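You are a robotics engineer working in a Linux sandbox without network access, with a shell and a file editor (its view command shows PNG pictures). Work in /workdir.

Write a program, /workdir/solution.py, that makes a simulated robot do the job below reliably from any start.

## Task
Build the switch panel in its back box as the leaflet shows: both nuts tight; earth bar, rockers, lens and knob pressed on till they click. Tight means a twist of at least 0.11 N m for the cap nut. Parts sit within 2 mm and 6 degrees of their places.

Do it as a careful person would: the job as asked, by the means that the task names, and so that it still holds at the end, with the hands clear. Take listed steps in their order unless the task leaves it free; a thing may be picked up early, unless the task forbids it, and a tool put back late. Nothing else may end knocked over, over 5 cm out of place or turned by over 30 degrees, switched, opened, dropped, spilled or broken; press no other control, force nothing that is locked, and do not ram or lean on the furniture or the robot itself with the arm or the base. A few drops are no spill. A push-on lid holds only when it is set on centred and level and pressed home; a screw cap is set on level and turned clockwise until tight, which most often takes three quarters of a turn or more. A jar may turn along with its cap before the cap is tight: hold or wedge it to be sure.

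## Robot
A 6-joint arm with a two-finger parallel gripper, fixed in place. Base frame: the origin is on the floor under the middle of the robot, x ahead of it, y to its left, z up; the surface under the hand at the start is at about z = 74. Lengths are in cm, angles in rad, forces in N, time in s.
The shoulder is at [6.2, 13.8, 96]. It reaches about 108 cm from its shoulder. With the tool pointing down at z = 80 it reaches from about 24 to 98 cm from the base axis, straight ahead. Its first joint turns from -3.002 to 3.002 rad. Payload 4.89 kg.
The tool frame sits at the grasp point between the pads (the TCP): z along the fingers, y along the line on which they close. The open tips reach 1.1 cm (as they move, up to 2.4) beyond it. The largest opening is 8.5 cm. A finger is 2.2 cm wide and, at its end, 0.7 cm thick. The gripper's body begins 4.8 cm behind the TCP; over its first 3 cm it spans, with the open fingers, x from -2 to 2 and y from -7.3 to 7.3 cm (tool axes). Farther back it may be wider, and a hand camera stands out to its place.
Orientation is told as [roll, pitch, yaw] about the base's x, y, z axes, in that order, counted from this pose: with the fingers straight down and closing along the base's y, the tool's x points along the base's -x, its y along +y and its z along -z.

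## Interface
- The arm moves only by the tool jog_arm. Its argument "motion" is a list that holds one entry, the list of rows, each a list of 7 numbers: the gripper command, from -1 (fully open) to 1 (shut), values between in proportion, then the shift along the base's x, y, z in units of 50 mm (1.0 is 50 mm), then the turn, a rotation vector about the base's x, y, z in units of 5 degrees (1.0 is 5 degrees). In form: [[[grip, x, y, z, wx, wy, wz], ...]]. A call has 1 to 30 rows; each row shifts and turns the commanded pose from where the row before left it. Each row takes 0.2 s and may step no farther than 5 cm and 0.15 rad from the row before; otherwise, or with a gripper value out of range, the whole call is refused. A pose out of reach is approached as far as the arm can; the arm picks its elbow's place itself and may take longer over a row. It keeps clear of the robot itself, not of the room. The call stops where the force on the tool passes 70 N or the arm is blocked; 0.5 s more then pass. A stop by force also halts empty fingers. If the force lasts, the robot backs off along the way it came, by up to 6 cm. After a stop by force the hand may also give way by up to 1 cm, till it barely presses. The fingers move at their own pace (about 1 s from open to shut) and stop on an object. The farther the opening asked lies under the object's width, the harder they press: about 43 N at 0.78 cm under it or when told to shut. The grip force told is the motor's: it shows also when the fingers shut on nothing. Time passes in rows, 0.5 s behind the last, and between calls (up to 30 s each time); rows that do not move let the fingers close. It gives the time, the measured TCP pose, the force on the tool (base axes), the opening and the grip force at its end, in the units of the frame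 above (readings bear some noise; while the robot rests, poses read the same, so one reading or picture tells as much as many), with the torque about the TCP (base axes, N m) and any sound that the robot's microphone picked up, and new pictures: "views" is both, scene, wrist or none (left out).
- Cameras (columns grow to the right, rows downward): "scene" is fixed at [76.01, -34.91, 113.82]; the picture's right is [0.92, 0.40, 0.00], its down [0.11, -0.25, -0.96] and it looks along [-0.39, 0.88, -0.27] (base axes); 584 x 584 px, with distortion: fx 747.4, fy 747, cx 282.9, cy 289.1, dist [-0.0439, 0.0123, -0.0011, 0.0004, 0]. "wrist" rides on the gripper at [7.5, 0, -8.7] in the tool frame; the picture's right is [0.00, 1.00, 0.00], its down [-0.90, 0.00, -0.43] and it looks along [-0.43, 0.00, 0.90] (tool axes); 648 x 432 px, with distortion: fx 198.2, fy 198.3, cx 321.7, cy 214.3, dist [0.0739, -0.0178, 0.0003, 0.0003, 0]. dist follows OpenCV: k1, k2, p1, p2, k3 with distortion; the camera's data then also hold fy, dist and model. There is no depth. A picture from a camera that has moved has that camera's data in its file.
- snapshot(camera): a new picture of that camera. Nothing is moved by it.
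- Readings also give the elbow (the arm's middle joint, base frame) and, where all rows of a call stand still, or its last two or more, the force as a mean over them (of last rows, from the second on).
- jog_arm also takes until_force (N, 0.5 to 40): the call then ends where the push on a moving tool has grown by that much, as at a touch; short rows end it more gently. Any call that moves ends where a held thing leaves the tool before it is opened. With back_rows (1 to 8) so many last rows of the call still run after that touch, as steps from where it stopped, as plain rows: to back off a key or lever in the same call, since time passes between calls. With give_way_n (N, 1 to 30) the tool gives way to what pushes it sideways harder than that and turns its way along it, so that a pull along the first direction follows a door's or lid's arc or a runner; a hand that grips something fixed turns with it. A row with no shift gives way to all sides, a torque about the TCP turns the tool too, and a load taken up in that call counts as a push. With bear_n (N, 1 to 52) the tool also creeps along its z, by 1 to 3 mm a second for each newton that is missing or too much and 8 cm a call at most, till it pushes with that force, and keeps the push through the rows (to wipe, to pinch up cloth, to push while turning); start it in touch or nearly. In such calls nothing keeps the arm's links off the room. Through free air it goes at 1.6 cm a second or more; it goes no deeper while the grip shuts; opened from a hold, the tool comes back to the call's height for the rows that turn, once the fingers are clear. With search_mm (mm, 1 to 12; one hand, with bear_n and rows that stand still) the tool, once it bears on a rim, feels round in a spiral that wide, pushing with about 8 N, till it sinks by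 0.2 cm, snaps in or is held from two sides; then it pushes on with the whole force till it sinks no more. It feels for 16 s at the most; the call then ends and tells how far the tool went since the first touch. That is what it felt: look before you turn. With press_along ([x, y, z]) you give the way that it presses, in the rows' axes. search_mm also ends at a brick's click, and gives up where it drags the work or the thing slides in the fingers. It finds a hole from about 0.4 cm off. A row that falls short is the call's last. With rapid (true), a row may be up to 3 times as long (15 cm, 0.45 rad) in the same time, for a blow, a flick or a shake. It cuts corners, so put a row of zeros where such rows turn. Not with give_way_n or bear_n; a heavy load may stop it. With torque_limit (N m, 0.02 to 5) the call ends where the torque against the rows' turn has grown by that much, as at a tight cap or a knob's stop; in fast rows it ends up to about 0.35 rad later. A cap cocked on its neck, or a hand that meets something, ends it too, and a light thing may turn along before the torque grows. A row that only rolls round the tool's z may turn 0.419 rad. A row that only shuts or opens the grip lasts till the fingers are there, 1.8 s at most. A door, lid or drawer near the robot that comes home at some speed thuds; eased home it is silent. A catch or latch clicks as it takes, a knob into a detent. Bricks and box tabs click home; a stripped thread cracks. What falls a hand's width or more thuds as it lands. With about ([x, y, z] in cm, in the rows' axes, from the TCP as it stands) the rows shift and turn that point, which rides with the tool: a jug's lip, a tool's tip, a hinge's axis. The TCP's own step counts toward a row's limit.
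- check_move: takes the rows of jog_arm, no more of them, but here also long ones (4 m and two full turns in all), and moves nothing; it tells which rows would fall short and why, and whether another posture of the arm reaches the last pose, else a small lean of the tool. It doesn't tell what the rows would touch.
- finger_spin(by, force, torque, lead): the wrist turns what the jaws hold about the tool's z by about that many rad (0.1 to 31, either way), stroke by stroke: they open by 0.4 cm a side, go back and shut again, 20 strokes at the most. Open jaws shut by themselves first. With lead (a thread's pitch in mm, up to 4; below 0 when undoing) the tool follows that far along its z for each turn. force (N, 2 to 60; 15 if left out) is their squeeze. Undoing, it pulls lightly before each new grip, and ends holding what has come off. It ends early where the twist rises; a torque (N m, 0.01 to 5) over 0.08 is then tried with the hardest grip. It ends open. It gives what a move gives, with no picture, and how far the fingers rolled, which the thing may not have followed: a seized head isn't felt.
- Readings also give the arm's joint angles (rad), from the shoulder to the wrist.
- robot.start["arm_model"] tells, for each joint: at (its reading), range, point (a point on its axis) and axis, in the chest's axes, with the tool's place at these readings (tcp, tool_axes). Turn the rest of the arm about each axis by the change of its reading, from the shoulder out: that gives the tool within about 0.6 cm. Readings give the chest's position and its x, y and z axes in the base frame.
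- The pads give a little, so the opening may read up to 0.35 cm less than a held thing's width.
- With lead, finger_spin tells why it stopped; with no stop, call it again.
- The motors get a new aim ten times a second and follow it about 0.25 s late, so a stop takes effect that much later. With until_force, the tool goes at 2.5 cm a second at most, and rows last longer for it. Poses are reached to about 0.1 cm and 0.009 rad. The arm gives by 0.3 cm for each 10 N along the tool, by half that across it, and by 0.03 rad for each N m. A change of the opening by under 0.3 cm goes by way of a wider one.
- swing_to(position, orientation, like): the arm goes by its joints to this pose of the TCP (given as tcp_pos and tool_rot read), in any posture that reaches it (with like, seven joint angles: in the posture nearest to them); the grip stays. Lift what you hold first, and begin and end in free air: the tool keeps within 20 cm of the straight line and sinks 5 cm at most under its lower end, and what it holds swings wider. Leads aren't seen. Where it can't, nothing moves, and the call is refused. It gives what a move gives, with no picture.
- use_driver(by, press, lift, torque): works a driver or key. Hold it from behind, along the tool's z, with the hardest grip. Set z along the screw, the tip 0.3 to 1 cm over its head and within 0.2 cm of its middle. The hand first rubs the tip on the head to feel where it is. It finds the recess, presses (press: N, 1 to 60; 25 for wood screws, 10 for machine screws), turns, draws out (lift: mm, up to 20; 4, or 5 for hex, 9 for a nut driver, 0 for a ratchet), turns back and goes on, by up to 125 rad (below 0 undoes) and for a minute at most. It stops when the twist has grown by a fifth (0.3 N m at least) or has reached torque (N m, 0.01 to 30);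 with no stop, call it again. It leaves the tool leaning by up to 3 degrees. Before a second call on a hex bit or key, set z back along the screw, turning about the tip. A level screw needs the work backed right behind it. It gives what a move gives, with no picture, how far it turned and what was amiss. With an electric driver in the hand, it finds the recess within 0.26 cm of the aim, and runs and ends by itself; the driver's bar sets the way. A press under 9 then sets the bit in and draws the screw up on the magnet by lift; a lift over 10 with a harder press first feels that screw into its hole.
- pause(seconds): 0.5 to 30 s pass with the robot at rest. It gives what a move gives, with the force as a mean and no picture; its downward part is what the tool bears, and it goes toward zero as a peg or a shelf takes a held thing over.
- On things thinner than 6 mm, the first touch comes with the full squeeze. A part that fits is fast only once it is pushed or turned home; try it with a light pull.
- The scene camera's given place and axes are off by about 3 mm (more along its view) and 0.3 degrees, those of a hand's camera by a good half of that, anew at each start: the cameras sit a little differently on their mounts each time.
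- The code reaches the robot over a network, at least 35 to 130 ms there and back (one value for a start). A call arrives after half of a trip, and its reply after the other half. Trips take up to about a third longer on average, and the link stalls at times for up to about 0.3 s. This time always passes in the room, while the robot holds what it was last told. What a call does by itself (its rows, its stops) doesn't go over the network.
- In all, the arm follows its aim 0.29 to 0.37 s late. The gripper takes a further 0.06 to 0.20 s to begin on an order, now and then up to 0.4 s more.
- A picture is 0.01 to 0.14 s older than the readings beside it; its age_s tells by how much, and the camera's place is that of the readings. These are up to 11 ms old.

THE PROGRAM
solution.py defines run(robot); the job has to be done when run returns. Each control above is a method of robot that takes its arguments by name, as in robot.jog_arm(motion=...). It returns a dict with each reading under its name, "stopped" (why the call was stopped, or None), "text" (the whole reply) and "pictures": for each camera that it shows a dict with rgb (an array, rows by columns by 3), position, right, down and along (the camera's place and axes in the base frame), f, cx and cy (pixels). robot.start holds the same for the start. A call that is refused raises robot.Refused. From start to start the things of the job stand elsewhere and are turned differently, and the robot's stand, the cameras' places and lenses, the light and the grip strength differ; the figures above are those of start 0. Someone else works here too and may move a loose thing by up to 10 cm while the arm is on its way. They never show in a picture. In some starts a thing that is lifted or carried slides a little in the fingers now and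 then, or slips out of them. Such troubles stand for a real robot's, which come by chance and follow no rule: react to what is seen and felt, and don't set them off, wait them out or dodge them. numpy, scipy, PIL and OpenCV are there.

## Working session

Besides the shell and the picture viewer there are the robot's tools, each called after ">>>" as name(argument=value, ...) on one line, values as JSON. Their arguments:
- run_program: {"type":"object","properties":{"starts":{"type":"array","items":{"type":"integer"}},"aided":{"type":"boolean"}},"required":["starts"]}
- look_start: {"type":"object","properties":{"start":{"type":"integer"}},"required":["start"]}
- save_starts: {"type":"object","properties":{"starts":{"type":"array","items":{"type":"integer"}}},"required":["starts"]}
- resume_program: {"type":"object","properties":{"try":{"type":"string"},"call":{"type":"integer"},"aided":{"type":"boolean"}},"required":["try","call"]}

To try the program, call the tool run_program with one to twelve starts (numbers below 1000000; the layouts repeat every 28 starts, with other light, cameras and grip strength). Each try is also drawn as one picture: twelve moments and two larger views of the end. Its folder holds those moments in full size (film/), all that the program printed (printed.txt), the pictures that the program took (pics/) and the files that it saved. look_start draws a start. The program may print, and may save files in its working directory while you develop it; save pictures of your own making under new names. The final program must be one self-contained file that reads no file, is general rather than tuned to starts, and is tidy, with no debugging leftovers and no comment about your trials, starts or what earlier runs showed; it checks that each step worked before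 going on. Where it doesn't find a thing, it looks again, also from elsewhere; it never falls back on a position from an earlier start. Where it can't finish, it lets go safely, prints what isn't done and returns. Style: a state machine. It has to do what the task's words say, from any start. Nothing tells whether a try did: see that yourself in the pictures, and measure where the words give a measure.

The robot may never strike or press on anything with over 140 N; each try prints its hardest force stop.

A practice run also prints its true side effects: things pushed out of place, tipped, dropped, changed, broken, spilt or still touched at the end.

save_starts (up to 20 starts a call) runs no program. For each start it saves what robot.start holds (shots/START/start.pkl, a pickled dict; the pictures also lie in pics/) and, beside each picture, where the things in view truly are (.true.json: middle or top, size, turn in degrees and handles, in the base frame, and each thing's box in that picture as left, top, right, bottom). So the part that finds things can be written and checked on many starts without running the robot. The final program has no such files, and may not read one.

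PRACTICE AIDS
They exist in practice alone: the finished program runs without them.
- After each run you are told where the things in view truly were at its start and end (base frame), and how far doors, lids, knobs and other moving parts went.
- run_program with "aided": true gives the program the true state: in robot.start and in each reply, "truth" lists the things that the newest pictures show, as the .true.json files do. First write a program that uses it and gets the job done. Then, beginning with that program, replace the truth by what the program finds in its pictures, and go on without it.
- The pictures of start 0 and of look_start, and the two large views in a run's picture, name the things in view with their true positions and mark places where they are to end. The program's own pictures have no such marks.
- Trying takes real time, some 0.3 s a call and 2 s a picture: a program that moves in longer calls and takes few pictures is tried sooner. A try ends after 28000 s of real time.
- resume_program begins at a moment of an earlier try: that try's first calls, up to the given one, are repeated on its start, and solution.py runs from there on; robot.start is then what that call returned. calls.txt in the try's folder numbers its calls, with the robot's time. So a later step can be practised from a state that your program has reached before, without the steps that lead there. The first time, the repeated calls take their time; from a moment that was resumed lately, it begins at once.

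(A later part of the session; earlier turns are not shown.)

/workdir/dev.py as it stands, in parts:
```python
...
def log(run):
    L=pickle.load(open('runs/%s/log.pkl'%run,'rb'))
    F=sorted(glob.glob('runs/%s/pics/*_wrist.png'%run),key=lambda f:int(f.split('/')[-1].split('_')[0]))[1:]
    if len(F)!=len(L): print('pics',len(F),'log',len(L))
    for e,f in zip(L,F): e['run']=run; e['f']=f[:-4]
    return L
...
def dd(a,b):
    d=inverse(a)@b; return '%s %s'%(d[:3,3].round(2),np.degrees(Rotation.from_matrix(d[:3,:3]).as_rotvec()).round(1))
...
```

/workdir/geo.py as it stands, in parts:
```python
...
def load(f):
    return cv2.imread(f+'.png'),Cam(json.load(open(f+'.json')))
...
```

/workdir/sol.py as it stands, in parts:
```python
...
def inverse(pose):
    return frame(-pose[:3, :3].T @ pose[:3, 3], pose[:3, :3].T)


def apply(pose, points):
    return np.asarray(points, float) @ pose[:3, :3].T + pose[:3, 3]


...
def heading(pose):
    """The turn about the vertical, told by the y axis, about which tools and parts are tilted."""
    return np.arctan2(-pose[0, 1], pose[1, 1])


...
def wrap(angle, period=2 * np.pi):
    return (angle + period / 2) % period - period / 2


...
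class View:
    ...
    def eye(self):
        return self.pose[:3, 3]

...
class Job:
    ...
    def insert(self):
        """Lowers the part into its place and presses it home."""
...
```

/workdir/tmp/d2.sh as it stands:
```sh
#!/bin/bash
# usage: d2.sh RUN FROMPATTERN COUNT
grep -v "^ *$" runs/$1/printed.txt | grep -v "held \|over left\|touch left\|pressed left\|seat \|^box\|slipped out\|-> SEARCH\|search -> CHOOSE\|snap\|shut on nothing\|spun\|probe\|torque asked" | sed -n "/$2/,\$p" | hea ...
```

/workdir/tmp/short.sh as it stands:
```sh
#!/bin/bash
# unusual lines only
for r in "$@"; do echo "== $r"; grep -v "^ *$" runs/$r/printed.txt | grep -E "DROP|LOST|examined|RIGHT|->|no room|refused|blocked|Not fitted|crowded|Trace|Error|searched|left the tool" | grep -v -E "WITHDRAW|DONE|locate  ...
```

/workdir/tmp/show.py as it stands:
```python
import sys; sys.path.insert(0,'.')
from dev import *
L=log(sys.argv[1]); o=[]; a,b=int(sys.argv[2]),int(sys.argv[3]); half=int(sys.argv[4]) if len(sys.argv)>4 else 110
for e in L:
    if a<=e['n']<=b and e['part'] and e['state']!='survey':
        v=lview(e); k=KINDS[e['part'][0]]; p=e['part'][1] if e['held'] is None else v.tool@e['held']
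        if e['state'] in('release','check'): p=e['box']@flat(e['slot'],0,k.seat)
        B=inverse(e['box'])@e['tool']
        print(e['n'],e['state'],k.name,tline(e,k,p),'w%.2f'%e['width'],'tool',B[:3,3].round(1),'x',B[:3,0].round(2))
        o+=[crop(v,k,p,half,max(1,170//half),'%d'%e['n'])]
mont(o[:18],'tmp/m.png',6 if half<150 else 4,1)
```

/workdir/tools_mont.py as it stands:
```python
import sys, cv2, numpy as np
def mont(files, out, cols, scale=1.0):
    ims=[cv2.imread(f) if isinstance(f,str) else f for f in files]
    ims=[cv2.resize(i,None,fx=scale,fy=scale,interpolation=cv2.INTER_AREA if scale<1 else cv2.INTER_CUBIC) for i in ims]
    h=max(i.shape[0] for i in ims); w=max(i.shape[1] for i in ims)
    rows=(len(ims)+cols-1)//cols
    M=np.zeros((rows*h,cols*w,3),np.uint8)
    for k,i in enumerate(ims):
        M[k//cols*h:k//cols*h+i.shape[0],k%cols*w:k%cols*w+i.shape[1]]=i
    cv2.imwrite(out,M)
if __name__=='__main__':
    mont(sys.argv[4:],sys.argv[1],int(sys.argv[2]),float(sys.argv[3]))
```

```bash
cd /workdir && cat src/d_find.py
```

```text
# ---------------------------------------------------------------- finding things

def visible(points, view, things):
    """Which of the points a view shows, past the hand and these things."""
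    shown = view.shows(points)
    for thing in things:
        back = inverse(thing.pose)
        shown &= ~thing.kind.shape.hides(apply(back, points), apply(back, view.eye), 0.03)
    return shown


def edge_misses(shape, pose, view, reach, others):
    """The shape's edge points in a view, their normals there, and how far off the picture's edges are."""
    points, tangents = shape.edges(apply(inverse(pose), view.eye))
    world = apply(pose, points)
    shown = visible(world, view, others)
    if shown.sum() < 5:
        return None
    world = world[shown]
    pixels = view.project(world)
    way = view.project(apply(pose, (points + 0.01 * tangents)[shown])) - pixels
    normals = way[:, ::-1] * (1, -1) / np.linalg.norm(way, axis=1, keepdims=True).clip(1e-9)
    span = max(1.3, reach * view.focal[0] / np.linalg.norm(pose[:3, 3] - view.eye))
    return (world, pixels, normals, span) + view.edge_offsets(pixels, normals, span)


def fit_edges(shape, pose, views, free=(0, 1, 5), reaches=(0.3, 0.2, 0.12, 0.06, 0.06), others=(), calibrate=False):
    """Moves a pose, and if asked the camera's mount, until the shape's edges lie on those of the pictures.

    Returns the pose and the share of its edge points that lie on an edge.
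    """
    small, support = 1e-4, 0.0
    steps = np.eye(6) * small
    stiffness = np.array([1, 1, 1, 3, 3, 3.0])
    damping = np.diag(np.r_[stiffness[list(free)], 4 * stiffness if calibrate else []])
    for reach in reaches:
        rows, misses, weights, scales = [], [], [], []
        for view in views:
            found = edge_misses(shape, pose, view, reach, others)
            if found is None:
                continue
            world, pixels, normals, span, offsets, strength = found
            moved = [view.project(apply(pose @ nudge(steps[k]) @ inverse(pose), world)) for k in free]
            if calibrate:
                moved += [view.project(world, view.pose @ nudge(step)) for step in steps]
            rows.append(np.stack([((there - pixels) * normals).sum(1) / small for there in moved], 1))
            misses.append(offsets)
            weights.append(np.where(strength > 4, strength.clip(None, 30) / 30, 0))
            scales.append(np.full(len(offsets), max(0.3, span / 5)))
        if not rows:
            return pose, 0.0
        rows, misses, weights, scales = map(np.concatenate, (rows, misses, weights, scales))
        weights = weights * (abs(rows).max(1) < 1e4)
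        trust = weights
        for _ in range(8):
            change = np.linalg.solve(rows.T @ (rows * trust[:, None]) + damping, rows.T @ (misses * trust))
            left = misses - rows @ change
            trust = weights / (1 + (left / scales) ** 2)
        step = np.zeros(6)
        step[list(free)] = change[:len(free)]
        pose = pose @ nudge(step)
        if calibrate:
            for view in views:
                view.pose = view.pose @ nudge(change[len(free):])
        support = np.mean((abs(left) < 0.6) & (weights > 0))
    return pose, support


class Chart:
    """A level grid of cells around a pose, onto which pictures are laid."""

    def __init__(self, pose, half_x, half_y, cell=0.2):
        self.pose, self.cell = pose, cell
        self.x, self.y = np.meshgrid(np.arange(-half_x, half_x, cell), np.arange(-half_y, half_y, cell))
        self.allowed = True     # the cells in which things are sought

    def points(self, z):
        return apply(self.pose, np.dstack([self.x, self.y, np.full(self.x.shape, z)]))

    def colour(self, views, names, z, known=(), bare=False):
        """The share of these colours at a height, steep and near views first, and where any view sees.

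        Known things are left out and, with bare, so is all that is seen against the floor.
        """
        points = self.points(z)
        coarse = points[1::3, 1::3]
        total, weights = np.zeros(self.x.shape), np.zeros(self.x.shape)
        for view in views:
            way = view.eye - coarse
            shown = view.shows(coarse.reshape(-1, 3)).reshape(coarse.shape[:2])
            weight = shown * way[..., 2] ** 2 / (way ** 2).sum(2) ** 2
            if weight.any():
                pixels = view.project(points)
                weight = cv2.resize(weight, self.x.shape[::-1], interpolation=cv2.INTER_NEAREST) * (pixels.min(2) > 0)
                weight *= 1 - sample(view.covered_by(known) | (view.floor & bare), pixels, cv2.INTER_NEAREST)
                total += weight * sample(view.colour(*names), pixels)
                weights += weight
        return (total / (weights + 1e-12)).astype(np.float32), (weights > 0).astype(np.float32)

    def mean(self, image, outer, inner, yaw, rounded=False):
        """The image's mean between two rectangles or circles around each cell."""
        count = int(np.hypot(*outer) / self.cell) + 1
        x, y = np.meshgrid(*[np.arange(-count, count + 1) * self.cell] * 2)
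        x, y = abs(x * np.cos(yaw) + y * np.sin(yaw)), abs(y * np.cos(yaw) - x * np.sin(yaw))

        def within(half):
            depth = half[0] - np.hypot(x, y) if rounded else np.minimum(half[0] - x, half[1] - y)
            return (depth / self.cell + 0.5).clip(0, 1) * (half[0] > 0)

        kernel = within(outer) - within(inner)
        return cv2.filter2D(image, -1, (kernel / kernel.sum()).astype(np.float32), borderType=cv2.BORDER_CONSTANT)

    def silhouette(self, hulls, eye, z):
        """The cells at a height that solids cover as the eye sees them."""
        back, mask = inverse(self.pose), np.zeros(self.x.shape, np.uint8)
        eye = apply(back, eye)
        for points in hulls:
            points = apply(back, points)
            points += (eye - points) * (z - points[:, 2:]) / (eye[2] - points[:, 2:])
            cells = (points[:, :2] - (self.x[0, 0], self.y[0, 0])) / self.cell
            cv2.fillConvexPoly(mask, cv2.convexHull((8 * cells).round().astype(np.int32)), 1, shift=3)
        return mask.astype(np.float32)

    def peaks(self, scores, yaws, least, count, spacing):
        """The best poses, with their scores, from one image of scores for each yaw."""
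        best, which = np.max(scores, 0) * self.allowed, np.argmax(scores, 0)
        found = []
        while len(found) < count and best.max() > least:
            cell = np.unravel_index(best.argmax(), best.shape)
            found.append((self.pose @ flat(self.x[cell], self.y[cell], 0, yaws[which[cell]]), float(best[cell])))
            best[np.hypot(self.x - self.x[cell], self.y - self.y[cell]) < spacing] = -1
        return found


def box_guesses(view, pose, half_x, half_y):
    """Likely poses of the box: a dark top on a wooden base that stands on the bench."""
    chart = Chart(pose, half_x, half_y, 0.4)
    dark, wood, bench = (chart.colour([view], names, z)[0]
                         for names, z in ((('black',), 4.0), (('wood', 'brass'), 1.0), (('bench',), 0.0)))
    yaws = np.arange(0, np.pi, 0.06)
    scores = [chart.mean(dark, (10.4, 2.7), (0, 0), yaw) * chart.mean(wood, (12.5, 4.1), (10.9, 3.1), yaw)
              * (chart.mean(bench, (14.5, 6), (13, 4.6), yaw) + 0.2) for yaw in yaws]
    return chart.peaks(scores, yaws, 0.03, 2, 12)


def top_guesses(kind, views, chart, known, count):
    """Likely poses of a kind, from the colour and size of its top face."""
    half, height = np.array(kind.face[:2]), kind.face[2]
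    colour, seen = chart.colour(views, kind.colours, height, known)
    yaws = [0.0] if kind.round else np.linspace(0, np.pi, int(8 + 4 * half.max()), endpoint=False)
    scores = []
    for yaw in yaws:
        face, ring = (half - 0.08, kind.hole, yaw, kind.round), (half + 0.8, half + 0.2, yaw, kind.round)
        scores.append(chart.mean(colour, *face) / chart.mean(seen, *face).clip(0.7)
                      - chart.mean(colour, *ring) / chart.mean(seen, *ring).clip(0.3))
    return chart.peaks(scores, yaws, 0.2, count, 1.5 * half.min() + 0.5)


def match_outline(kind, pose, views, known):
    """The poses near a guess that put a part's outline best on what is not bench, best first."""
    half = np.array(kind.face[:2])
    body = apply(kind.shape.pose, kind.shape.points[::max(1, len(kind.shape.points) // 70)])
    body = body - np.c_[0.06 * np.sign(body[:, :2]), np.zeros(len(body))]
    angle = np.linspace(0, 2 * np.pi, 24, endpoint=False)
    rim = np.c_[np.cos(angle), np.sin(angle)]
    if not kind.round:
        rim /= abs(rim).max(1, keepdims=True)
    face, ring = (np.c_[rim * (half + grown), np.full(len(rim), kind.face[2])] for grown in (-0.15, 0.25))
    shifts = np.stack(np.meshgrid(*[np.arange(-1.05, 1.1, 0.15)] * 2, [0.0]), -1).reshape(-1, 1, 3)
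    turns = [0.0] if kind.round else np.arange(-7, 8) * 0.13 / max(1, half.max() / 2) ** 1.3
    scores = np.zeros((len(turns), len(shifts)))
    for view in views:
        covered = view.covered_by(known) > 0
        solid = np.where(covered | view.floor, 0.6, 1 - view.colour('bench'))
        top = np.where(covered, 0.5, view.colour(*kind.colours))
        solid, top = (cv2.GaussianBlur(image.astype(np.float32), (0, 0), 1) for image in (solid, top))
        for points, image, weight in ((body, solid, 0.0 if kind is NUT else 2.0), (face, top, 1.0), (ring, top, -0.5)):
            shown = view.shows(apply(pose, points))
            if shown.any():
                for row, yaw in enumerate(turns):
                    pixels = view.project(apply(pose @ flat(0, 0, 0, yaw), points[shown]) + shifts)
                    scores[row] += weight * sample(image, pixels).sum(1) / len(points)
    return [flat(*shifts[scores[row].argmax(), 0]) @ pose @ flat(0, 0, 0, turns[row])
            for row in np.argsort(-scores.max(1))[:3]]


def likeness(thing, views, known):
    """How well the pictures show the part's colour on its top face, and the bench round about it."""
    kind, half = thing.kind, np.array(thing.kind.face[:2])
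    chart = Chart(thing.pose, *(half + 1.8), 0.1)
    x, y = abs(chart.x), abs(chart.y)
    out = np.hypot(x, y) - half[0] if kind.round else np.maximum(x - half[0], y - half[1])

    def share(cells, names, z, hidden, bare=True):
        colour, seen = chart.colour(views, names, z, hidden, bare)
        return colour[cells].sum() / max(seen[cells].sum(), 0.2 * cells.sum())

    face = share((out < -0.1) & ((x > kind.hole[0]) | (y > kind.hole[1])), kind.colours, kind.face[2], known, False)
    spill = share((out > 0.25) & (out < 0.9), kind.colours, kind.face[2], known + [thing])
    bench = share((out > 0.4) & (out < 1.8), ('bench',), 0.0, known + [thing])
    return max(0.0, face - spill) * np.clip((bench - 0.25) / 0.4, 0, 1)


def best_views(views, thing, count=3):
    """The nearest and steepest of the views that show a thing."""
    middle = apply(thing.pose, [(0, 0, thing.kind.face[2])])
    return sorted((view for view in views if view.shows(middle)[0]),
                  key=lambda view: np.sum((view.eye - middle) ** 2) / (view.eye[2] - TABLE))[:count]


def refit(kind, pose, views, known):
    """A part on the bench fitted from a pose close to it, with a score for how well the pictures show it."""
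    others = [thing for thing in known if apart(thing.pose, pose) < 24]
    pose, support = fit_edges(kind.shape, pose, views, kind.freedom, others=others)
    return Thing(kind, pose, support * likeness(Thing(kind, pose), views, others))


def find(kind, views, chart, known, count):
    """Parts of a kind on the chart, best first; known things are left out of the pictures."""
    found = []
    for guess, _ in top_guesses(kind, views, chart, known, count):
        near = best_views(views, Thing(kind, guess))
        fits = [refit(kind, pose, near, known) for pose in match_outline(kind, guess, near, known)]
        found.append(max(fits, key=lambda thing: thing.score))
    found.sort(key=lambda thing: -thing.score)
    return [thing for rank, thing in enumerate(found)
            if all(apart(thing.pose, better.pose) > 1.6 * min(kind.face[:2]) for better in found[:rank])]


class Closeup:
    """Pictures of one spot, for telling how a part lies there."""

    def __init__(self, kind, spot, views, known, reach=1.5):
        self.kind, self.reach = kind.upright, reach
        self.known = [thing for thing in known if apart(thing.pose, spot) < 24]
        self.half, self.z = int(7.5 * np.linalg.norm(np.ptp(self.kind.shape.extent(), axis=0))), self.kind.height / 2
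        self.chart = Chart(flat(*spot[:3, 3]), *[0.1 * self.half + reach] * 2, 0.1)
        self.views, self.layers = [], []
        for view in views:
            bench, seen = self.chart.colour([view], ('bench',), self.z, self.known)
            seen *= 1 - sample(view.beyond, view.project(self.chart.points(self.z)))
            if view.shows(apply(spot, [self.z * UP]))[0]:
                colour = self.chart.colour([view], kind.colours, self.z)[0]
                self.views.append(view)
                self.layers.append(((1 - bench) * seen, seen, colour * seen))

    def masks(self, kind, pose):
        lowest = 0.8 * kind.height if self.kind is NUT else 0.0     # a nut's sides mirror the bench
        hulls = [apply(pose, np.maximum(points, (-np.inf, -np.inf, lowest))) for points in kind.shape.hulls()]
        return [self.chart.silhouette(hulls, view.eye, self.z) for view in self.views]

    def guesses(self, kind):
        """The poses that lay a silhouette best over what is not bench."""
        yaws = [0.0] if kind.round else np.arange(0, kind.period - 0.01, np.pi / 18)
        edge = int(round(self.reach / 0.1))
        inner = np.s_[edge:edge + 2 * self.half + 1]
        scores = np.array([sum(cv2.matchTemplate(2 * solid - seen, mask[inner, inner], cv2.TM_CCORR)
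                               for mask, (solid, seen, _) in zip(self.masks(kind, pose), self.layers))
                           for pose in (self.chart.pose @ flat(0, 0, 0, yaw) for yaw in yaws)])
        best = scores.max((1, 2))
        peaks = [at for at in np.argsort(-best) if best[at] >= max(best[at - 1], best[(at + 1) % len(yaws)])]
        shifts = [0.1 * np.array(np.unravel_index(score.argmax(), score.shape)[::-1]) - self.reach for score in scores]
        return [self.chart.pose @ flat(*shifts[at], 0, yaws[at]) for at in peaks[:4]]

    def fit(self, kind, pose):
        """The part fitted from a pose, scored by its edges, its silhouette and its colour."""
        pose, support = fit_edges(kind.shape, pose, self.views, kind.freedom, (0.25, 0.15, 0.1, 0.06), self.known)
        shared = joined = coloured = 0.0
        for mask, (solid, seen, colour) in zip(self.masks(kind, pose), self.layers):
            shared += (mask * solid).sum()
            joined += (mask * seen + (cv2.dilate(mask, np.ones((15, 15))) - mask) * solid).sum()
            coloured += (mask * colour).sum()
        score = support * (shared / max(joined, 1)) ** 2 * min(1.0, 2.5 * coloured / max(shared, 1))
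        return Thing(kind, pose, score * (1.6 if self.kind is NUT else 1.0))

    def detail(self, thing):
        """A weight that favours the rest which explains more of the pictures."""
        if self.kind is BAR:
            return 0.3 + self.brass(thing)
        edges = sum(len(thing.kind.shape.edges(apply(inverse(thing.pose), view.eye))[0]) for view in self.views)
        return edges ** 0.3 * (0.5 if thing.kind is NUT and self.streaks(thing) > 0.045 else 1.0)

    def streaks(self, thing):
        """How uneven the brightness is over the middle of a top face; a nut's knurled side is, its top is not."""
        points = Chart(thing.pose, 0.3, 0.3, 0.06).points(thing.kind.height)
        patches = [np.log(sample(view.image[..., 1], view.project(points)) + 4) for view in self.views]
        return np.median([np.std(patch - cv2.GaussianBlur(patch, (0, 0), 3)) for patch in patches])

    def brass(self, thing):
        """The share of the bar's strip that shows as such."""
        top = thing.pose @ thing.kind.shape.pose
        strip = apply(top, skin([block(3.0, 0.2, BAR.height, BAR.height)], 0.2))
        brass, weights = 0.35 * 0.05, 0.05
        for view in self.views:
            eye = apply(inverse(top), view.eye) - BAR.height * UP
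            weight = max(0.0, eye[2] / np.linalg.norm(eye) - 0.15) * view.shows(strip)
            brass += np.mean(weight * (1 - sample(view.colour('green', 'bench'), view.project(strip)[None])[0]))
            weights += np.mean(weight)
        return brass / weights

    def recognise(self, expected=None):
        """The part in the rest that suits the pictures best, or None; in doubt it lies as expected."""
        def merit(thing):
            foreseen = expected and thing.kind is expected.kind and abs(turned(expected, thing)) < 0.6
            return thing.score * self.detail(thing) * (1.1 if foreseen else 1.0)

        kinds = [self.kind] + lying(self.kind) if self.views else []
        return max((self.fit(kind, pose) for kind in kinds for pose in self.guesses(kind)), key=merit, default=None)


def carve(kind, views, points, known):
    """Which of the points show a part's colour from all sides that see them, and not by a known thing alone."""
    alike = [thing for thing in known if thing.kind is not BOX and set(thing.kind.colours) & set(kind.colours)]
    gaps = np.ones((11, 11) if kind in (BAR, OUTLET, DIMMER, LAMP, NUT) else (3, 3))
    coloured, news = [], np.zeros(len(points), bool)
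    for view in views:
        mask = cv2.morphologyEx(np.uint8(view.colour(*kind.colours) > 0.4), cv2.MORPH_OPEN, np.ones((2, 2)))
        mask = cv2.dilate(cv2.morphologyEx(mask, cv2.MORPH_CLOSE, gaps), np.ones((3, 3)))
        cells = tuple(view.project(points).round().astype(int).clip(0, np.array(mask.shape[::-1]) - 1).T[::-1])
        coloured.append(mask[cells] > 0)
        news |= coloured[-1] & ((view.covered_by(alike, 0.2) | view.floor)[cells] == 0)
    kept = np.flatnonzero(news & (np.sum(coloured, 0) >= 2))
    seen = np.array([visible(points[kept], view, known) for view in views])
    coloured = np.array(coloured)[:, kept]
    return np.isin(np.arange(len(points)), kept[(seen.sum(0) >= 2) & ~(seen & ~coloured).any(0)])


def lump(kind, views, spot, known, bench):
    """A part near a spot that lies anyhow, on the bench or on other things; or None."""
    size = np.sort(np.ptp(kind.shape.extent(), axis=0))
    chart = Chart(flat(*spot[:2, 3], TABLE), *[8 + size[2] / 2] * 2, 0.2)
    space = np.stack([chart.points(z) for z in np.arange(0.1, 11, 0.2)])
    solid = bench.above(known, space)
    solid[solid] = carve(kind, views, space[solid], known)
    core = ndimage.distance_transform_edt(solid, 0.2) > min(0.3 * size[0], 0.65)
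    labels = ndimage.label(core)[0]
    for label in np.argsort(-np.bincount(labels[core], minlength=1))[:3]:
        points = space[solid & (ndimage.distance_transform_edt(labels != label, 0.2) < 0.45 * size[0])]
        if len(points) * 0.2 ** 3 < 0.15 * size.prod():
            break
        middle, sides, angle = cv2.minAreaRect(points[:, :2].astype(np.float32))
        low, level, high = points[:, 2].min() - 0.1, points[:, 2].mean(), points[:, 2].max() + 0.1
        yaw = np.radians(angle + 90 * (sides[0] < sides[1]))
        if not kind.rests:
            return leaning(kind, flat(*middle, level, yaw), views, known)
        if 0.5 * size[2] < max(sides) < np.linalg.norm(size) + 1.2 and min(sides) < np.hypot(*size[:2]) + 1.2:
            face = (max(sides) / 2 - 0.2, max(min(sides) / 2 - 0.2, 0.4), high - low)
            vague = replace(kind, shape=Shape().solid(*face[:2], 0.0, face[2]), face=face, round=False,
                            width=2 * face[1], tips=level - low, righted=kind, vague=True)
            return Thing(vague, flat(*middle, low, yaw))
    return None


def leaning(kind, middle, views, known):
    """A plate that need not lie level, fitted from a guess of its middle; or None."""
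    starts = [middle @ nudge((0, 0, z, roll, 0, 0)) for z in (-1.2, -0.4) for roll in (0, -0.3, 0.3, -0.6, 0.6)]
    pose, support = max((fit_edges(kind.shape, start, views, range(6), (0.8, 0.6, 0.4, 0.25, 0.12, 0.06, 0.06), known)
                         for start in starts), key=lambda fit: fit[1])
    plate = Thing(replace(kind, righted=kind, vague=True), pose, support)
    if plate.top < kind.height + 0.3:
        plate = Thing(kind, flat(*pose[:2, 3], TABLE, heading(pose)), support)
    return plate if support > 0.4 else None


def turned(before, after):
    """How far a part has plainly turned on the bench."""
    return 0.0 if before.kind.round else wrap(heading(after.pose) - heading(before.pose), before.kind.period)


def facing_robot(pose):
    """The box's pose with its y pointing away from the robot."""
    return pose if pose[:2, 1] @ pose[:2, 3] > 0 else pose @ flat(0, 0, 0, np.pi)
```

```bash
cd /workdir && for s in 122 124 128; do echo "=== $s"; W=120 tmp/d2.sh 023_start$s DROP 48; done
```

```text
=== 122
=== 124
=== 128
DROP switch d 0.0
   LOST at [1.3 0.1 5.9] from [-24.3  -8.5   0. ]
   lump [2.2 1.8 4.6] at [1.1 0.1 4.6] yaw 113 | true tilt 0 at [1.4 0.1 4.4] d 0.2
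[140] t298 switch @[1.3 0. ] fit 5.4
[159] t344 outlet @[-23.9 -17.3] fit 5.4
   searched left 0.01 off [ 0.02 -0.05] F[0.6, 0.5, 0.6]
[180] t383 dimmer @[-16.7 -14.7] fit 5.4
[200] t421 lamp @[-16.   -7.1] fit 5.4
[220] t461 cover @[2.1 9.3] MOVE w0.9 tilt 0.00 2.5
[236] t496 cover @[-19.1  -0.6] fit 7.4
[258] t537 cap nut @[19.4 -5.5] fit 3.1
DROP cap nut d 1.7
   LOST at [-7.9 -0.4  8.1] from [19.4 -5.5  0. ]
   lump [0.5 0.4 1.8] at [-7.   0.7  7.4] yaw 135 | true tilt 89 at [-9.4 -0.9  6.4] d 1.6
[284] t587 cap nut @[-7.   0.7] MOVE w0.8 tilt 0.00 2.4
   lump [1.2 1.  4.8] at [-7.1 11.3  3.6] yaw 225 | true tilt 89 at [-9.4 -0.9  6.4] d 2.9
[306] t632 cap nut @[-7.1 11.3] MOVE w2.4 tilt 0.00 4.0
   lump [0.3 0.4 1.2] at [-6.8  0.2  6.8] yaw 135 | true tilt 89 at [-9.4 -0.9  6.4] d 12.4
[331] t685 cap nut @[-6.8  0.2] MOVE w0.6 tilt 0.00 2.2
   lump [0.7 0.6 4. ] at [-6.8 11.4  4.4] yaw 225 | true tilt 89 at [-9.4 -0.9  6.4] d 2.9
[351] t729 cap nut @[-6.8 11.4] MOVE w1.2 tilt 0.00 2.8
   lump None | true tilt 89 at [-9.4 -0.9  6.4] d 12.6
[373] t778 cap nut @[17.5 15.1] RIGHT w1.5 tilt 0.71 3.1
   lump [0.4 0.4 1.6] at [ 8.1 14.2  9.4] yaw 180 | true tilt 0 at [16.8  7.2  0.8] d 7.9
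[394] t828 cap nut @[ 8.1 14.2] MOVE w0.7 tilt 0.00 2.3
   lump None | true tilt 0 at [16.8  7.2  0.8] d 11.2
[415] t870 cap nut @[-1.2 15.4] MOVE w1.5 tilt 0.00 3.1
   lump None | true tilt 89 at [-9.4 -0.9  6.4] d 18.3
[438] t921 cap nut @[-5.   1.1] RIGHT w1.5 tilt 0.71 3.1
   lump [0.4 0.4 2.8] at [-5.  12.7  8. ] yaw 45 | true tilt 89 at [-9.4 -0.9  6.4] d 4.9
[460] t977 cap nut @[-5.  12.7] MOVE w0.8 tilt 0.00 2.4
   lump [0.6 0.5 1. ] at [-10.9  14.7  10. ] yaw 180 | true tilt 89 at [-9.4 -0.9  6.4] d 14.3
[481] t1022 cap nut @[-10.9  14.7] MOVE w1.2 tilt 0.00 2.8
  [491] give_up -> DONE
Not fitted: cap nut, cap nut, rocker, rocker, rocker, knob, lens.
calls 491 real 1643 cpu 174
```

```bash
cd /workdir && python3 - <<'E'
import glob,re,collections,numpy as np
D=collections.defaultdict(list)
for f in sorted(glob.glob('runs/01[6-9]*/printed.txt')+glob.glob('runs/02*/printed.txt')):
    k=None
    for l in open(f):
        m=re.match(r'\[\d+\] t\d+ (.*?) @',l)
        if m: k=m.group(1)
        m=re.match(r'\s+seat \[(.*?)\] (\S+)',l)
        if m: D[k].append((float(m.group(2)),np.hypot(*map(float,m.group(1).split())),f.split('/')[1]))
for k,v in D.items():
    v.sort(); print(k,len(v),[(a,round(b,2),c) for a,b,c in v[:3]],'med',v[len(v)//2][0],'maxoff %.2f'%max(b for a,b,c in v))
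E
for s in 122 124; do echo "=== $s"; W=120 tmp/short.sh 023_start$s | head -50; done
```

```text
earth bar 63 [(0.57, np.float64(0.09), '023_start131'), (0.64, np.float64(0.05), '019_start83'), (0.66, np.float64(0.03), '021_start99')] med 0.95 maxoff 0.15
grid 59 [(0.36, np.float64(0.08), '019_start80'), (0.52, np.float64(0.06), '023_start129'), (0.56, np.float64(0.03), '019_start83')] med 0.75 maxoff 0.16
switch 169 [(0.43, np.float64(0.13), '018_start71'), (0.44, np.float64(0.01), '019_start59'), (0.45, np.float64(0.09), '021_start100')] med 0.69 maxoff 0.19
outlet 52 [(0.54, np.float64(0.15), '023_start129'), (0.57, np.float64(0.06), '019_start79'), (0.58, np.float64(0.04), '018_start55')] med 0.81 maxoff 0.20
dimmer 52 [(0.33, np.float64(0.08), '019_start80'), (0.5, np.float64(0.14), '023_start131'), (0.53, np.float64(0.12), '018_start75')] med 0.72 maxoff 0.26
lamp 47 [(0.55, np.float64(0.11), '021_start99'), (0.56, np.float64(0.19), '023_start129'), (0.57, np.float64(0.04), '019_start79')] med 0.76 maxoff 0.25
cover 46 [(0.49, np.float64(0.08), '023_start123'), (0.72, np.float64(0.07), '021_start100'), (0.72, np.float64(0.12), '019_start58')] med 0.88 maxoff 0.14
cap nut 84 [(0.47, np.float64(0.06), '018_start75'), (0.55, np.float64(0.05), '019_start80'), (0.6, np.float64(0.05), '023_start129')] med 0.85 maxoff 0.10
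rocker 123 [(0.79, np.float64(0.02), '022_start116'), (0.79, np.float64(0.08), '019_start58'), (0.79, np.float64(0.08), '023_start131')] med 0.98 maxoff 0.21
knob 40 [(0.61, np.float64(0.03), '021_start99'), (0.69, np.float64(0.08), '021_start109'), (0.7, np.float64(0.01), '019_start80')] med 0.84 maxoff 0.13
lens 40 [(0.66, np.float64(0.04), '022_start116'), (0.66, np.float64(0.05), '019_start80'), (0.66, np.float64(0.1), '019_start81')] med 0.8 maxoff 0.16
=== 122
== 023_start122
  [33] survey -> CHOOSE
   [105] stopped in row 16: the held thing left the tool F[0.6, 0.1, 0.1] w0.00 ['heard: thud']
   LOST at [-10.9  -8.3   5.8] from [-20.1 -16.1   0. ]
  [106] carry -> SEARCH
  [119] search -> CHOOSE
  [129] grasp -> SEARCH
  [142] search -> SURVEY
  [160] survey -> CHOOSE
  [180] choose -> SURVEY
  [199] survey -> CHOOSE
  [199] choose -> SURVEY
  [217] survey -> CHOOSE
  [217] choose -> SURVEY
  [235] survey -> CHOOSE
  [235] choose -> SURVEY
  [253] survey -> CHOOSE
  [253] choose -> SURVEY
Not fitted: switch, outlet, dimmer, lamp, cover, cap nut, cap nut, rocker, rocker, rocker, knob, lens.
=== 124
== 023_start124
  [33] survey -> CHOOSE
   searched left -0.10 off [-0.54 -0.23] F[0.2, -0.1, 0.7]
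  [51] insert -> PARK
   examined 90 0.06 moved 1.9 | true tilt 4 at [ -7.2 -13.    1.7] d 0.3
  [67] examine -> SEARCH
  [77] search -> CHOOSE
  [83] grasp -> SEARCH
  [96] search -> CHOOSE
   examined 90 0.08 moved 1.9 | true tilt 0 at [-35.4 -13.1   1.1] d 0.1
  [126] examine -> SEARCH
  [139] search -> CHOOSE
  [144] grasp -> SEARCH
  [157] search -> CHOOSE
   examined 0 0.05 moved 1.1 | true tilt 0 at [-35.4  -4.3   1.1] d 0.2
  [185] examine -> SEARCH
  [199] search -> CHOOSE
   examined 0 0.06 moved 0.6 | true tilt 0 at [-35.5  -4.1   1.1] d 0.3
  [230] examine -> SEARCH
  [243] search -> CHOOSE
   examined 90 0.06 moved 1.6 | true tilt 0 at [-35.4  -4.1   1.1] d 0.1
  [271] examine -> SEARCH
  [285] search -> CHOOSE
   examined 0 0.06 moved 1.0 | true tilt 0 at [-35.4  -4.    1.1] d 0.2
  [313] examine -> SEARCH
  [326] search -> CHOOSE
   examined 90 0.06 moved 2.0 | true tilt 0 at [-35.4  -3.9   1.1] d 0.3
  [354] examine -> SEARCH
  [367] search -> CHOOSE
   examined 0 0.06 moved 0.9 | true tilt 0 at [-35.4  -4.    1.1] d 0.1
  [395] examine -> SEARCH
  [408] search -> CHOOSE
   examined 90 0.05 moved 1.8 | true tilt 0 at [-35.3  -4.1   1.1] d 0.1
  [436] examine -> SEARCH
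Not fitted: earth bar, grid, switch, switch, switch, outlet, dimmer, lamp, cover, cap nut, cap nut, rocker, rocker, rock
```

```bash
cd /workdir && grep -v "^ *$" runs/023_start124/printed.txt | head -24 | cut -c1-230; python3 tmp/show.py 023_start124 34 56 150; grep -v "^ *$" runs/023_start122/printed.txt | sed -n '/\[105\]/,$p' | head -20 | cut -c1-200
```

```text
  [3] locate -> SURVEY
box [43.15 61.14 74.  ] -44.97 mount [-0.23 -0.25  0.46] [-0.1  0.   0.1] [('gri', 0.92), ('cov', 0.98), ('lam', 0.68), ('out', 0.82), ('swi', 0.84), ('swi', 0.8), ('swi', 0.78), ('dim', 0.71), ('ear', 0.73), ('roc', 0.9), ('roc',
  [33] survey -> CHOOSE
[33] t63 earth bar @[32.9 -1.7] fit 2.9
   held -0.07 0.61 left 4.36 off [0.01 0.04] F[-0.1, 0.2, 0.3]
   over left 4.36 off [0.01 0.04] F[-0.1, 0.2, 0.3]
   touch left 0.49 off [-0.03  0.12] F[0.7, 0.8, 0.6]
   pressed left 0.48 off [-0.03  0.13] F[-0.3, -1.8, 10.3]
   [50] stopped in row 8: it sank and bears again, or is held from two sides F[0.2, -0.1, 0.7] w1.27 ['heard: snap']
   searched left -0.10 off [-0.54 -0.23] F[0.2, -0.1, 0.7]
  [51] insert -> PARK
   examined 90 0.06 moved 1.9 | true tilt 4 at [ -7.2 -13.    1.7] d 0.3
  [67] examine -> SEARCH
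   lump [3.5 0.7 3.2] at [ -6.9 -13.    0.8] yaw 90 | true tilt 4 at [ -7.2 -13.    1.7] d 0.3
  [77] search -> CHOOSE
[77] t200 earth bar @[ -6.9 -13. ] MOVE w1.4 tilt 0.00 3.0
  [83] grasp -> SEARCH
   lump [3.6 0.9 4.4] at [ -7.  -13.    0.2] yaw 90 | true tilt 4 at [ -7.2 -13.    1.7] d 0.3
  [96] search -> CHOOSE
[96] t243 earth bar @[ -7. -13.] MOVE w7.2 tilt 0.00 8.5
   examined 90 0.08 moved 1.9 | true tilt 0 at [-35.4 -13.1   1.1] d 0.1
  [126] examine -> SEARCH
   lump [3.4 0.8 4.2] at [-35.1 -13.1   0. ] yaw 137 | true tilt 0 at [-35.4 -13.1   1.1] d 0.1
  [139] search -> CHOOSE
36 approach earth bar true d[-0.43 -0.08 -0.01] yaw+0 tilt 0 w2.93 tool [32.9 -1.8  6. ] x [-0.88 -0.48 -0.  ]
41 grasp earth bar true d[-0.32  0.32 -0.01] yaw+0 tilt 0 w2.93 tool [33.  -2.1  3. ] x [-0.88 -0.48 -0.  ]
43 gripped earth bar true d[-0.3   0.01 -0.01] yaw+0 tilt 0 w1.27 tool [33.  -2.1  3. ] x [-0.88 -0.48 -0.  ]
46 carry earth bar true d[-0.2   0.03 -0.07] yaw+0 tilt 0 w1.27 tool [-0.   0.   8.2] x [ 1. -0. -0.]
   [105] stopped in row 16: the held thing left the tool F[0.6, 0.1, 0.1] w0.00 ['heard: thud']
   LOST at [-10.9  -8.3   5.8] from [-20.1 -16.1   0. ]
The switch slipped out of the fingers.
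  [106] carry -> SEARCH
   lump [1.2 1.  4.2] at [-6.1 -0.4  5.6] yaw 135 | true tilt 0 at [-17.8  -5.5   1.7] d 7.4
  [119] search -> CHOOSE
[119] t259 switch @[-6.1 -0.4] MOVE w2.0 tilt 0.00 3.6
  [129] grasp -> SEARCH
   lump None | true tilt 0 at [-3.9 -0.1  4.4] d 2.2
  [142] search -> SURVEY
box [28.62 68.19 74.  ] -45.01 mount [-0.1   0.03 -0.1 ] [ 0.   0.1 -0.2] [('cov', 0.97), ('lam', 0.73), ('out', 0.73), ('swi', 0.75), ('dim', 0.64), ('roc', 0.92), ('roc', 0.91), ('roc', 0.9), ('len'
  [160] survey -> CHOOSE
[160] t366 switch @[-17.7  -5.5] fit 5.4
   held 0.13 0.57 left 3.10 off [0.13 0.03] F[0.7, -0.3, -0.8]
   over left 3.07 off [-0.   -0.02] F[0.0, 0.6, 0.1]
   touch left 0.01 off [-0.03 -0.04] F[0.2, -0.1, -0.4]
   pressed left 0.01 off [-0.04 -0.01] F[-0.2, -1.9, 6.2]
   seat [-0.08 -0.  ] 0.80
  [180] choose -> SURVEY
box [28.62 68.19 74.  ] -45.01 mount [-0.1   0.03 -0.1 ] [ 0.   0.1 -0.2] [('cov', 0.97), ('lam', 0.68), ('out', 0.75), ('dim', 0.68), ('roc', 0.9), ('roc', 0.9), ('roc', 0.89), ('len', 0.82), ('kno',
```

View /workdir/tmp/m.png

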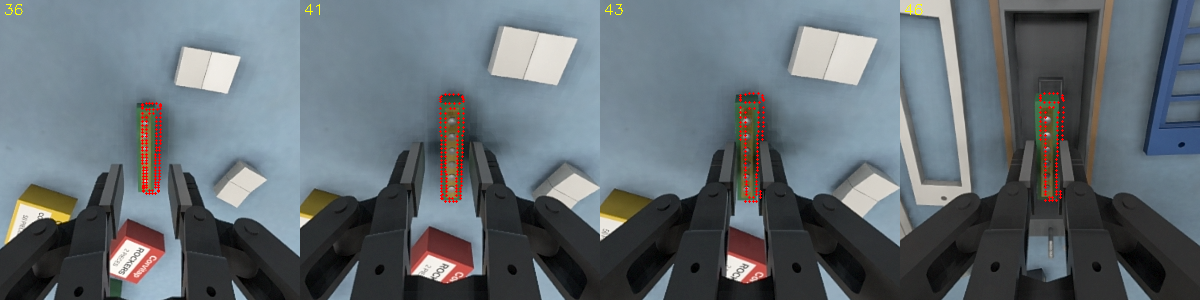

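```bash
cd /workdir && cat > tmp/cal1.py <<'E'
import sys; sys.path.insert(0,'.')
from dev import *
import os
for d in sorted(glob.glob('runs/01[7-9]*')+glob.glob('runs/02*')):
    r=d.split('/')[1]
    if not os.path.exists(d+'/log.pkl'): continue
    L=pickle.load(open(d+'/log.pkl','rb'))
    e=next((e for e in L if e['state']=='approach'),None)
    if e is None: continue
    T=[t for x in L[:12] for t in (x['truth'] or []) if t['name']=='back box']
    if not T: print(r,'no truth',e['mount'][:3,3].round(2)); continue
    t=T[0]; c=apply(inverse(e['box']),np.array(t['centre']))
    m=e['mount']
    print(r,'box err',c[:2].round(2),'yaw %.2f'%np.degrees(wrap(np.radians(t['yaw'])-heading(e['box']),np.pi)),'mount',dd(np.eye(4),m))
E
python3 tmp/cal1.py
```

```text
017_start41 box err [-0.05 -0.02] yaw -0.08 mount [ 0.08  0.04 -0.01] [ 0.2 -0.2 -0.1]
017_start46 no truth [-0.17 -0.15 -0.15]
017_start56 no truth [-0.05 -0.03 -0.01]
017_start58 no truth [-0.01  0.19  0.06]
017_start59 no truth [0.03 0.   0.03]
017_start61 no truth [ 0.03  0.03 -0.56]
017_start64 no truth [0.   0.02 0.03]
017_start70 no truth [-0.1  -0.1   0.39]
018_start35 no truth [-0.15  0.22 -0.19]
018_start44 no truth [-0.06 -0.01 -0.02]
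018_start55 no truth [0.1  0.07 0.38]
018_start58 no truth [-0.01  0.2   0.06]
018_start59 no truth [0.03 0.   0.03]
018_start61 no truth [ 0.02  0.05 -0.55]
018_start64 no truth [-0.    0.01  0.03]
018_start70 no truth [-0.1  -0.1   0.39]
018_start71 no truth [-0.02  0.02 -0.1 ]
018_start75 no truth [-0.03  0.18  0.01]
018_start76 no truth [-0.01 -0.01 -0.08]
018_start78 no truth [-0.02 -0.   -0.17]
019_start58 no truth [-0.    0.19  0.06]
019_start59 no truth [0.03 0.01 0.03]
019_start70 no truth [-0.1  -0.09  0.39]
019_start79 box err [-0.01 -0.01] yaw -0.02 mount [-0.11 -0.06  0.17] [-0.3  0.  -0.1]
019_start80 no truth [-0.11 -0.06  0.37]
019_start81 no truth [-0.05  0.02 -0.22]
019_start82 no truth [ 0.06  0.15 -0.17]
019_start83 no truth [-0.   -0.16  0.1 ]
019_start84 no truth [-0.06  0.04 -0.19]
019_start85 no truth [ 0.05 -0.03  0.14]
019_start86 no truth [-0.13 -0.01  0.35]
019_start88 no truth [ 0.15 -0.19 -0.18]
020_start87 no truth [0.1  0.1  0.03]
020_start89 no truth [0.01 0.02 0.22]
020_start90 no truth [ 0.05 -0.23  0.16]
020_start91 no truth [-0.08 -0.02 -0.05]
020_start92 no truth [-0.06 -0.03 -0.11]
020_start93 no truth [ 0.13  0.2  -0.19]
020_start94 no truth [-0.01  0.08 -0.45]
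020_start95 no truth [ 0.05 -0.16  0.23]
020_start96 no truth [-0.07 -0.02  0.33]
020_start97 no truth [-0.01  0.04 -0.21]
021_start100 no truth [ 0.06 -0.13  0.22]
021_start101 no truth [ 0.07  0.   -0.25]
021_start102 no truth [-0.09 -0.09  0.09]
021_start103 no truth [-0.02 -0.19  0.21]
021_start104 no truth [-0.1  -0.01  0.05]
021_start105 no truth [ 0.02  0.11 -0.06]
021_start106 no truth [0.07 0.07 0.1 ]
021_start107 box err [-0.01  0.  ] yaw -0.03 mount [-0.12  0.05  0.18] [ 0.1  0.  -0. ]
021_start108 no truth [-0.08 -0.02 -0.08]
021_start109 no truth [ 0.12 -0.03 -0.2 ]
021_start98 no truth [-0.03  0.03  0.08]
021_start99 no truth [-0.03  0.08 -0.09]
022_start110 no truth [-0.1   0.08  0.08]
022_start111 no truth [-0.04 -0.11 -0.25]
022_start112 no truth [-0.14 -0.06  0.29]
022_start113 no truth [-0.13 -0.01  0.13]
022_start114 no truth [ 0.05  0.14 -0.23]
022_start115 no truth [ 0.02  0.05 -0.04]
022_start116 no truth [-0.    0.2   0.18]
022_start117 no truth [-0.23 -0.04  0.07]
022_start118 no truth [-0.09  0.17 -0.31]
022_start119 no truth [-0.07  0.06  0.33]
022_start120 no truth [ 0.01 -0.11  0.32]
022_start121 no truth [-0.11 -0.18  0.15]
023_start122 no truth [-0.1   0.03 -0.1 ]
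023_start123 no truth [ 0.1  -0.01  0.28]
023_start124 no truth [-0.23 -0.25  0.46]
023_start125 box err [-0.02 -0.06] yaw -0.04 mount [-0.11  0.05  0.16] [ 0.1 -0.1 -0.1]
023_start126 no truth [-0.15 -0.02 -0.45]
023_start127 no truth [-0.35 -0.01 -0.01]
023_start128 no truth [-0.08 -0.15  0.29]
023_start129 no truth [-0.07 -0.12 -0.23]
023_start130 no truth [ 0.23 -0.08  0.15]
023_start131 no truth [ 0.1  -0.18  0.02]
023_start132 no truth [ 0.18 -0.01 -0.07]
023_start133 no truth [-0.1   0.09 -0.01]
```

```bash
cd /workdir && cat src/c_view.py
```

```text
# ---------------------------------------------------------------- pictures

# Log brightness, log red/green and log blue/green against the bench top, then the spread of
# the brightness and that of the tint.
COLOURS = {
    'bench': (-0.10, 0.00, 0.00, 0.35, 0.06),
    'white': (0.48, 0.21, -0.17, 0.16, 0.06),
    'cream': (0.25, 0.26, -0.31, 0.25, 0.05),
    'grey': (-0.10, 0.18, -0.16, 0.22, 0.06),
    'black': (-1.10, 0.19, -0.12, 0.40, 0.09),
    'blue': (-0.45, -0.11, 0.32, 0.40, 0.11),
    'orange': (-0.30, 0.80, -0.85, 0.40, 0.17),
    'red': (-1.00, 1.45, -0.20, 0.50, 0.33),
    'green': (-0.35, -0.25, -0.45, 0.40, 0.18),
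    'brass': (0.15, 0.22, -0.70, 0.30, 0.14),
    'wood': (-0.15, 0.52, -0.55, 0.35, 0.11),
}


def sample(image, pixels, how=cv2.INTER_LINEAR):
    """The image's values at a two-dimensional array of pixel positions."""
    return cv2.remap(image, pixels.astype(np.float32), None, how)


class View:
    """A picture with its camera.

    The mount corrects the camera's given pose. The tint is that of the bench in this camera's pictures, if known.
    """

    def __init__(self, picture, tool=None, width=OPEN, mount=np.eye(4), tint=None):
        self.image = np.asarray(picture['rgb'], np.float32)[..., :3]
        axes = Rotation.from_matrix(np.array([picture[axis] for axis in ('right', 'down', 'along')], float).T)
        self.given = frame(picture['position'], axes.as_matrix())
        self.pose = self.given @ mount
        self.focal = np.array([picture['f'], picture.get('fy', picture['f'])], float)
        self.centre = np.array([picture['cx'], picture['cy']], float) - 0.5
        self.distortion = np.array(picture.get('dist', np.zeros(5)), float)
        self.tool, self.width, self.tint = tool, width, tint
        # Where the background is the floor, and where it is anything but the bench's top.
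        self.floor = self.beyond = np.zeros(self.image.shape[:2], np.uint8)
        self._colours = None

    @property
    def eye(self):
        return self.pose[:3, 3]

    def project(self, points, pose=None):
        """Pixel positions of points; those far outside the field of view get a position off the picture."""
        local = apply(inverse(self.pose if pose is None else pose), points)
        depth = np.maximum(local[..., 2], 1e-3)
        x, y = local[..., 0] / depth, local[..., 1] / depth
        square = x * x + y * y
        k1, k2, p1, p2, k3 = self.distortion
        gain = 1 + square * (k1 + square * (k2 + square * k3))
        bent = np.stack([x * gain + 2 * p1 * x * y + p2 * (square + 2 * x * x),
                         y * gain + 2 * p2 * x * y + p1 * (square + 2 * y * y)], -1)
        return np.where(square[..., None] < 3.2, bent * self.focal + self.centre, -100.0)

    def ground(self):
        """For each pixel, the point that it looks at in the plane of the bench's top."""
        size = self.image.shape[1::-1]
        pixels = np.dstack(np.meshgrid(*[np.arange(1.5, count, 4) for count in size]))
        rays = cv2.undistortPoints(((pixels - self.centre) / self.focal).reshape(-1, 1, 2), np.eye(3), self.distortion)
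        rays = np.c_[rays[:, 0], np.ones(len(rays))] @ self.pose[:3, :3].T
        points = self.eye + rays * (TABLE - self.eye[2]) / rays[:, 2:].clip(None, -0.01)
        return cv2.resize(points.reshape(*pixels.shape[:2], 3), size)

    def shows(self, points):
        """Which of the points are in the picture and not behind the hand."""
        pixels = self.project(points)
        shown = ((pixels > 4) & (pixels < np.array(self.image.shape[1::-1]) - 5)).all(1)
        if self.tool is not None:
            back = inverse(self.tool)
            shown[shown] = ~crosses(finger_blocks(self.width), apply(back, points[shown]), apply(back, self.eye), 0.12)
        return shown

    def colour(self, *names):
        """For each pixel, the chance that it has one of these colours."""
        if self._colours is None:
            self._colours = self._sort_colours()
        return sum(self._colours[name].astype(np.float32) for name in names) / 255

    def _bench_tint(self, warm, cool):
        """The commonest tint near the known one; with none known, the bluest of the common tints is the bench's."""
        counts = cv2.GaussianBlur(np.histogram2d(warm, cool, 100, [[-0.5, 0.5]] * 2)[0], (0, 0), 2.5)
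        tints = np.mgrid[-0.495:0.5:0.01, -0.495:0.5:0.01].transpose(1, 2, 0)
        if self.tint is None:
            common = tints[(counts == cv2.dilate(counts, np.ones((9, 9)))) & (counts >= 0.07 * counts.max())]
            self.tint = common[np.argmax(common[:, 1] - common[:, 0])]
        near = np.linalg.norm(tints - self.tint, axis=2) < 0.09
        return tints[near][counts[near].argmax()].astype(np.float32)

    def _sort_colours(self):
        red, green, blue = np.log(cv2.GaussianBlur(self.image, (0, 0), 0.6) + 4).transpose(2, 0, 1)
        warm, cool = red - green, blue - green
        tint = self._bench_tint(warm[green > 3.9], cool[green > 3.9])
        warm, cool = warm - tint[0], cool - tint[1]
        bench = ((np.hypot(warm, cool) < 0.06) & (green > 3.7)).astype(np.float32)
        if not bench.any():
            return {name: np.zeros(green.shape, np.uint8) for name in COLOURS}

        def spread(image):
            return cv2.resize(cv2.GaussianBlur(cv2.resize(image, (40, 30), interpolation=cv2.INTER_AREA), (0, 0), 3),
                              image.shape[::-1])

        bright = green - (spread(green * bench) + 0.02 * np.median(green[bench > 0])) / (spread(bench) + 0.02)
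        glare = self.image.min(2) > 230
        bright[glare], warm[glare], cool[glare] = COLOURS['white'][:3]
        distance = np.array([((bright - level) / light) ** 2 + ((warm - a) ** 2 + (cool - b) ** 2) / tint ** 2
                             for level, a, b, light, tint in COLOURS.values()], np.float32)
        chance = np.exp(-0.5 * (distance - distance.min(0).clip(None, 16)).clip(None, 60))
        chance *= 255 / chance.sum(0).clip(1)
        return dict(zip(COLOURS, chance.astype(np.uint8)))

    def covered_by(self, things, margin=0.1):
        """A mask of the pixels that these things take up."""
        mask = np.zeros(self.image.shape[:2], np.uint8)
        for thing in things:
            for low, high in thing.kind.shape.bounds():
                cuts = np.linspace(low[0] - margin, high[0] + margin, 2 + int((high[0] - low[0]) / 5))
                for ends in zip(cuts, cuts[1:]):
                    corners = [(x, y, z) for x in ends for y in (low[1] - margin, high[1] + margin)
                               for z in (low[2], high[2])]
                    pixels = self.project(apply(thing.pose, corners))
                    if pixels.min() > -100:
                        cv2.fillConvexPoly(mask, cv2.convexHull(pixels.round().astype(np.int32)), 1)
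        return mask

    def edge_offsets(self, pixels, normals, reach):
        """How far along each normal the nearest clear edge lies, and how strong it is."""
        steps = np.arange(-reach - 1, reach + 1.01, 0.25)
        across = pixels[:, None] + steps[None, :, None] * normals[:, None]
        along = (normals[:, ::-1] * (-1, 1))[:, None]
        profile = sum(sample(self.image, across + side * along, cv2.INTER_CUBIC) for side in (-1, 0, 1)) / 3
        slope = np.linalg.norm(profile[:, 4:] - profile[:, :-4], axis=2)
        steps, middle = steps[3:-3], slope[:, 1:-1]
        peaks = np.where((middle >= slope[:, :-2]) & (middle > slope[:, 2:]), middle * np.exp(-(steps / reach) ** 2), 0)
        best, rows = peaks.argmax(1), np.arange(len(pixels))
        before, top, after = (slope[rows, best + k] for k in range(3))
        shift = 0.125 * (before - after) / np.minimum(before - 2 * top + after, -1e-6)
        return steps[best] + shift.clip(-0.25, 0.25), np.where(peaks.max(1) > 0, top, 0)
```

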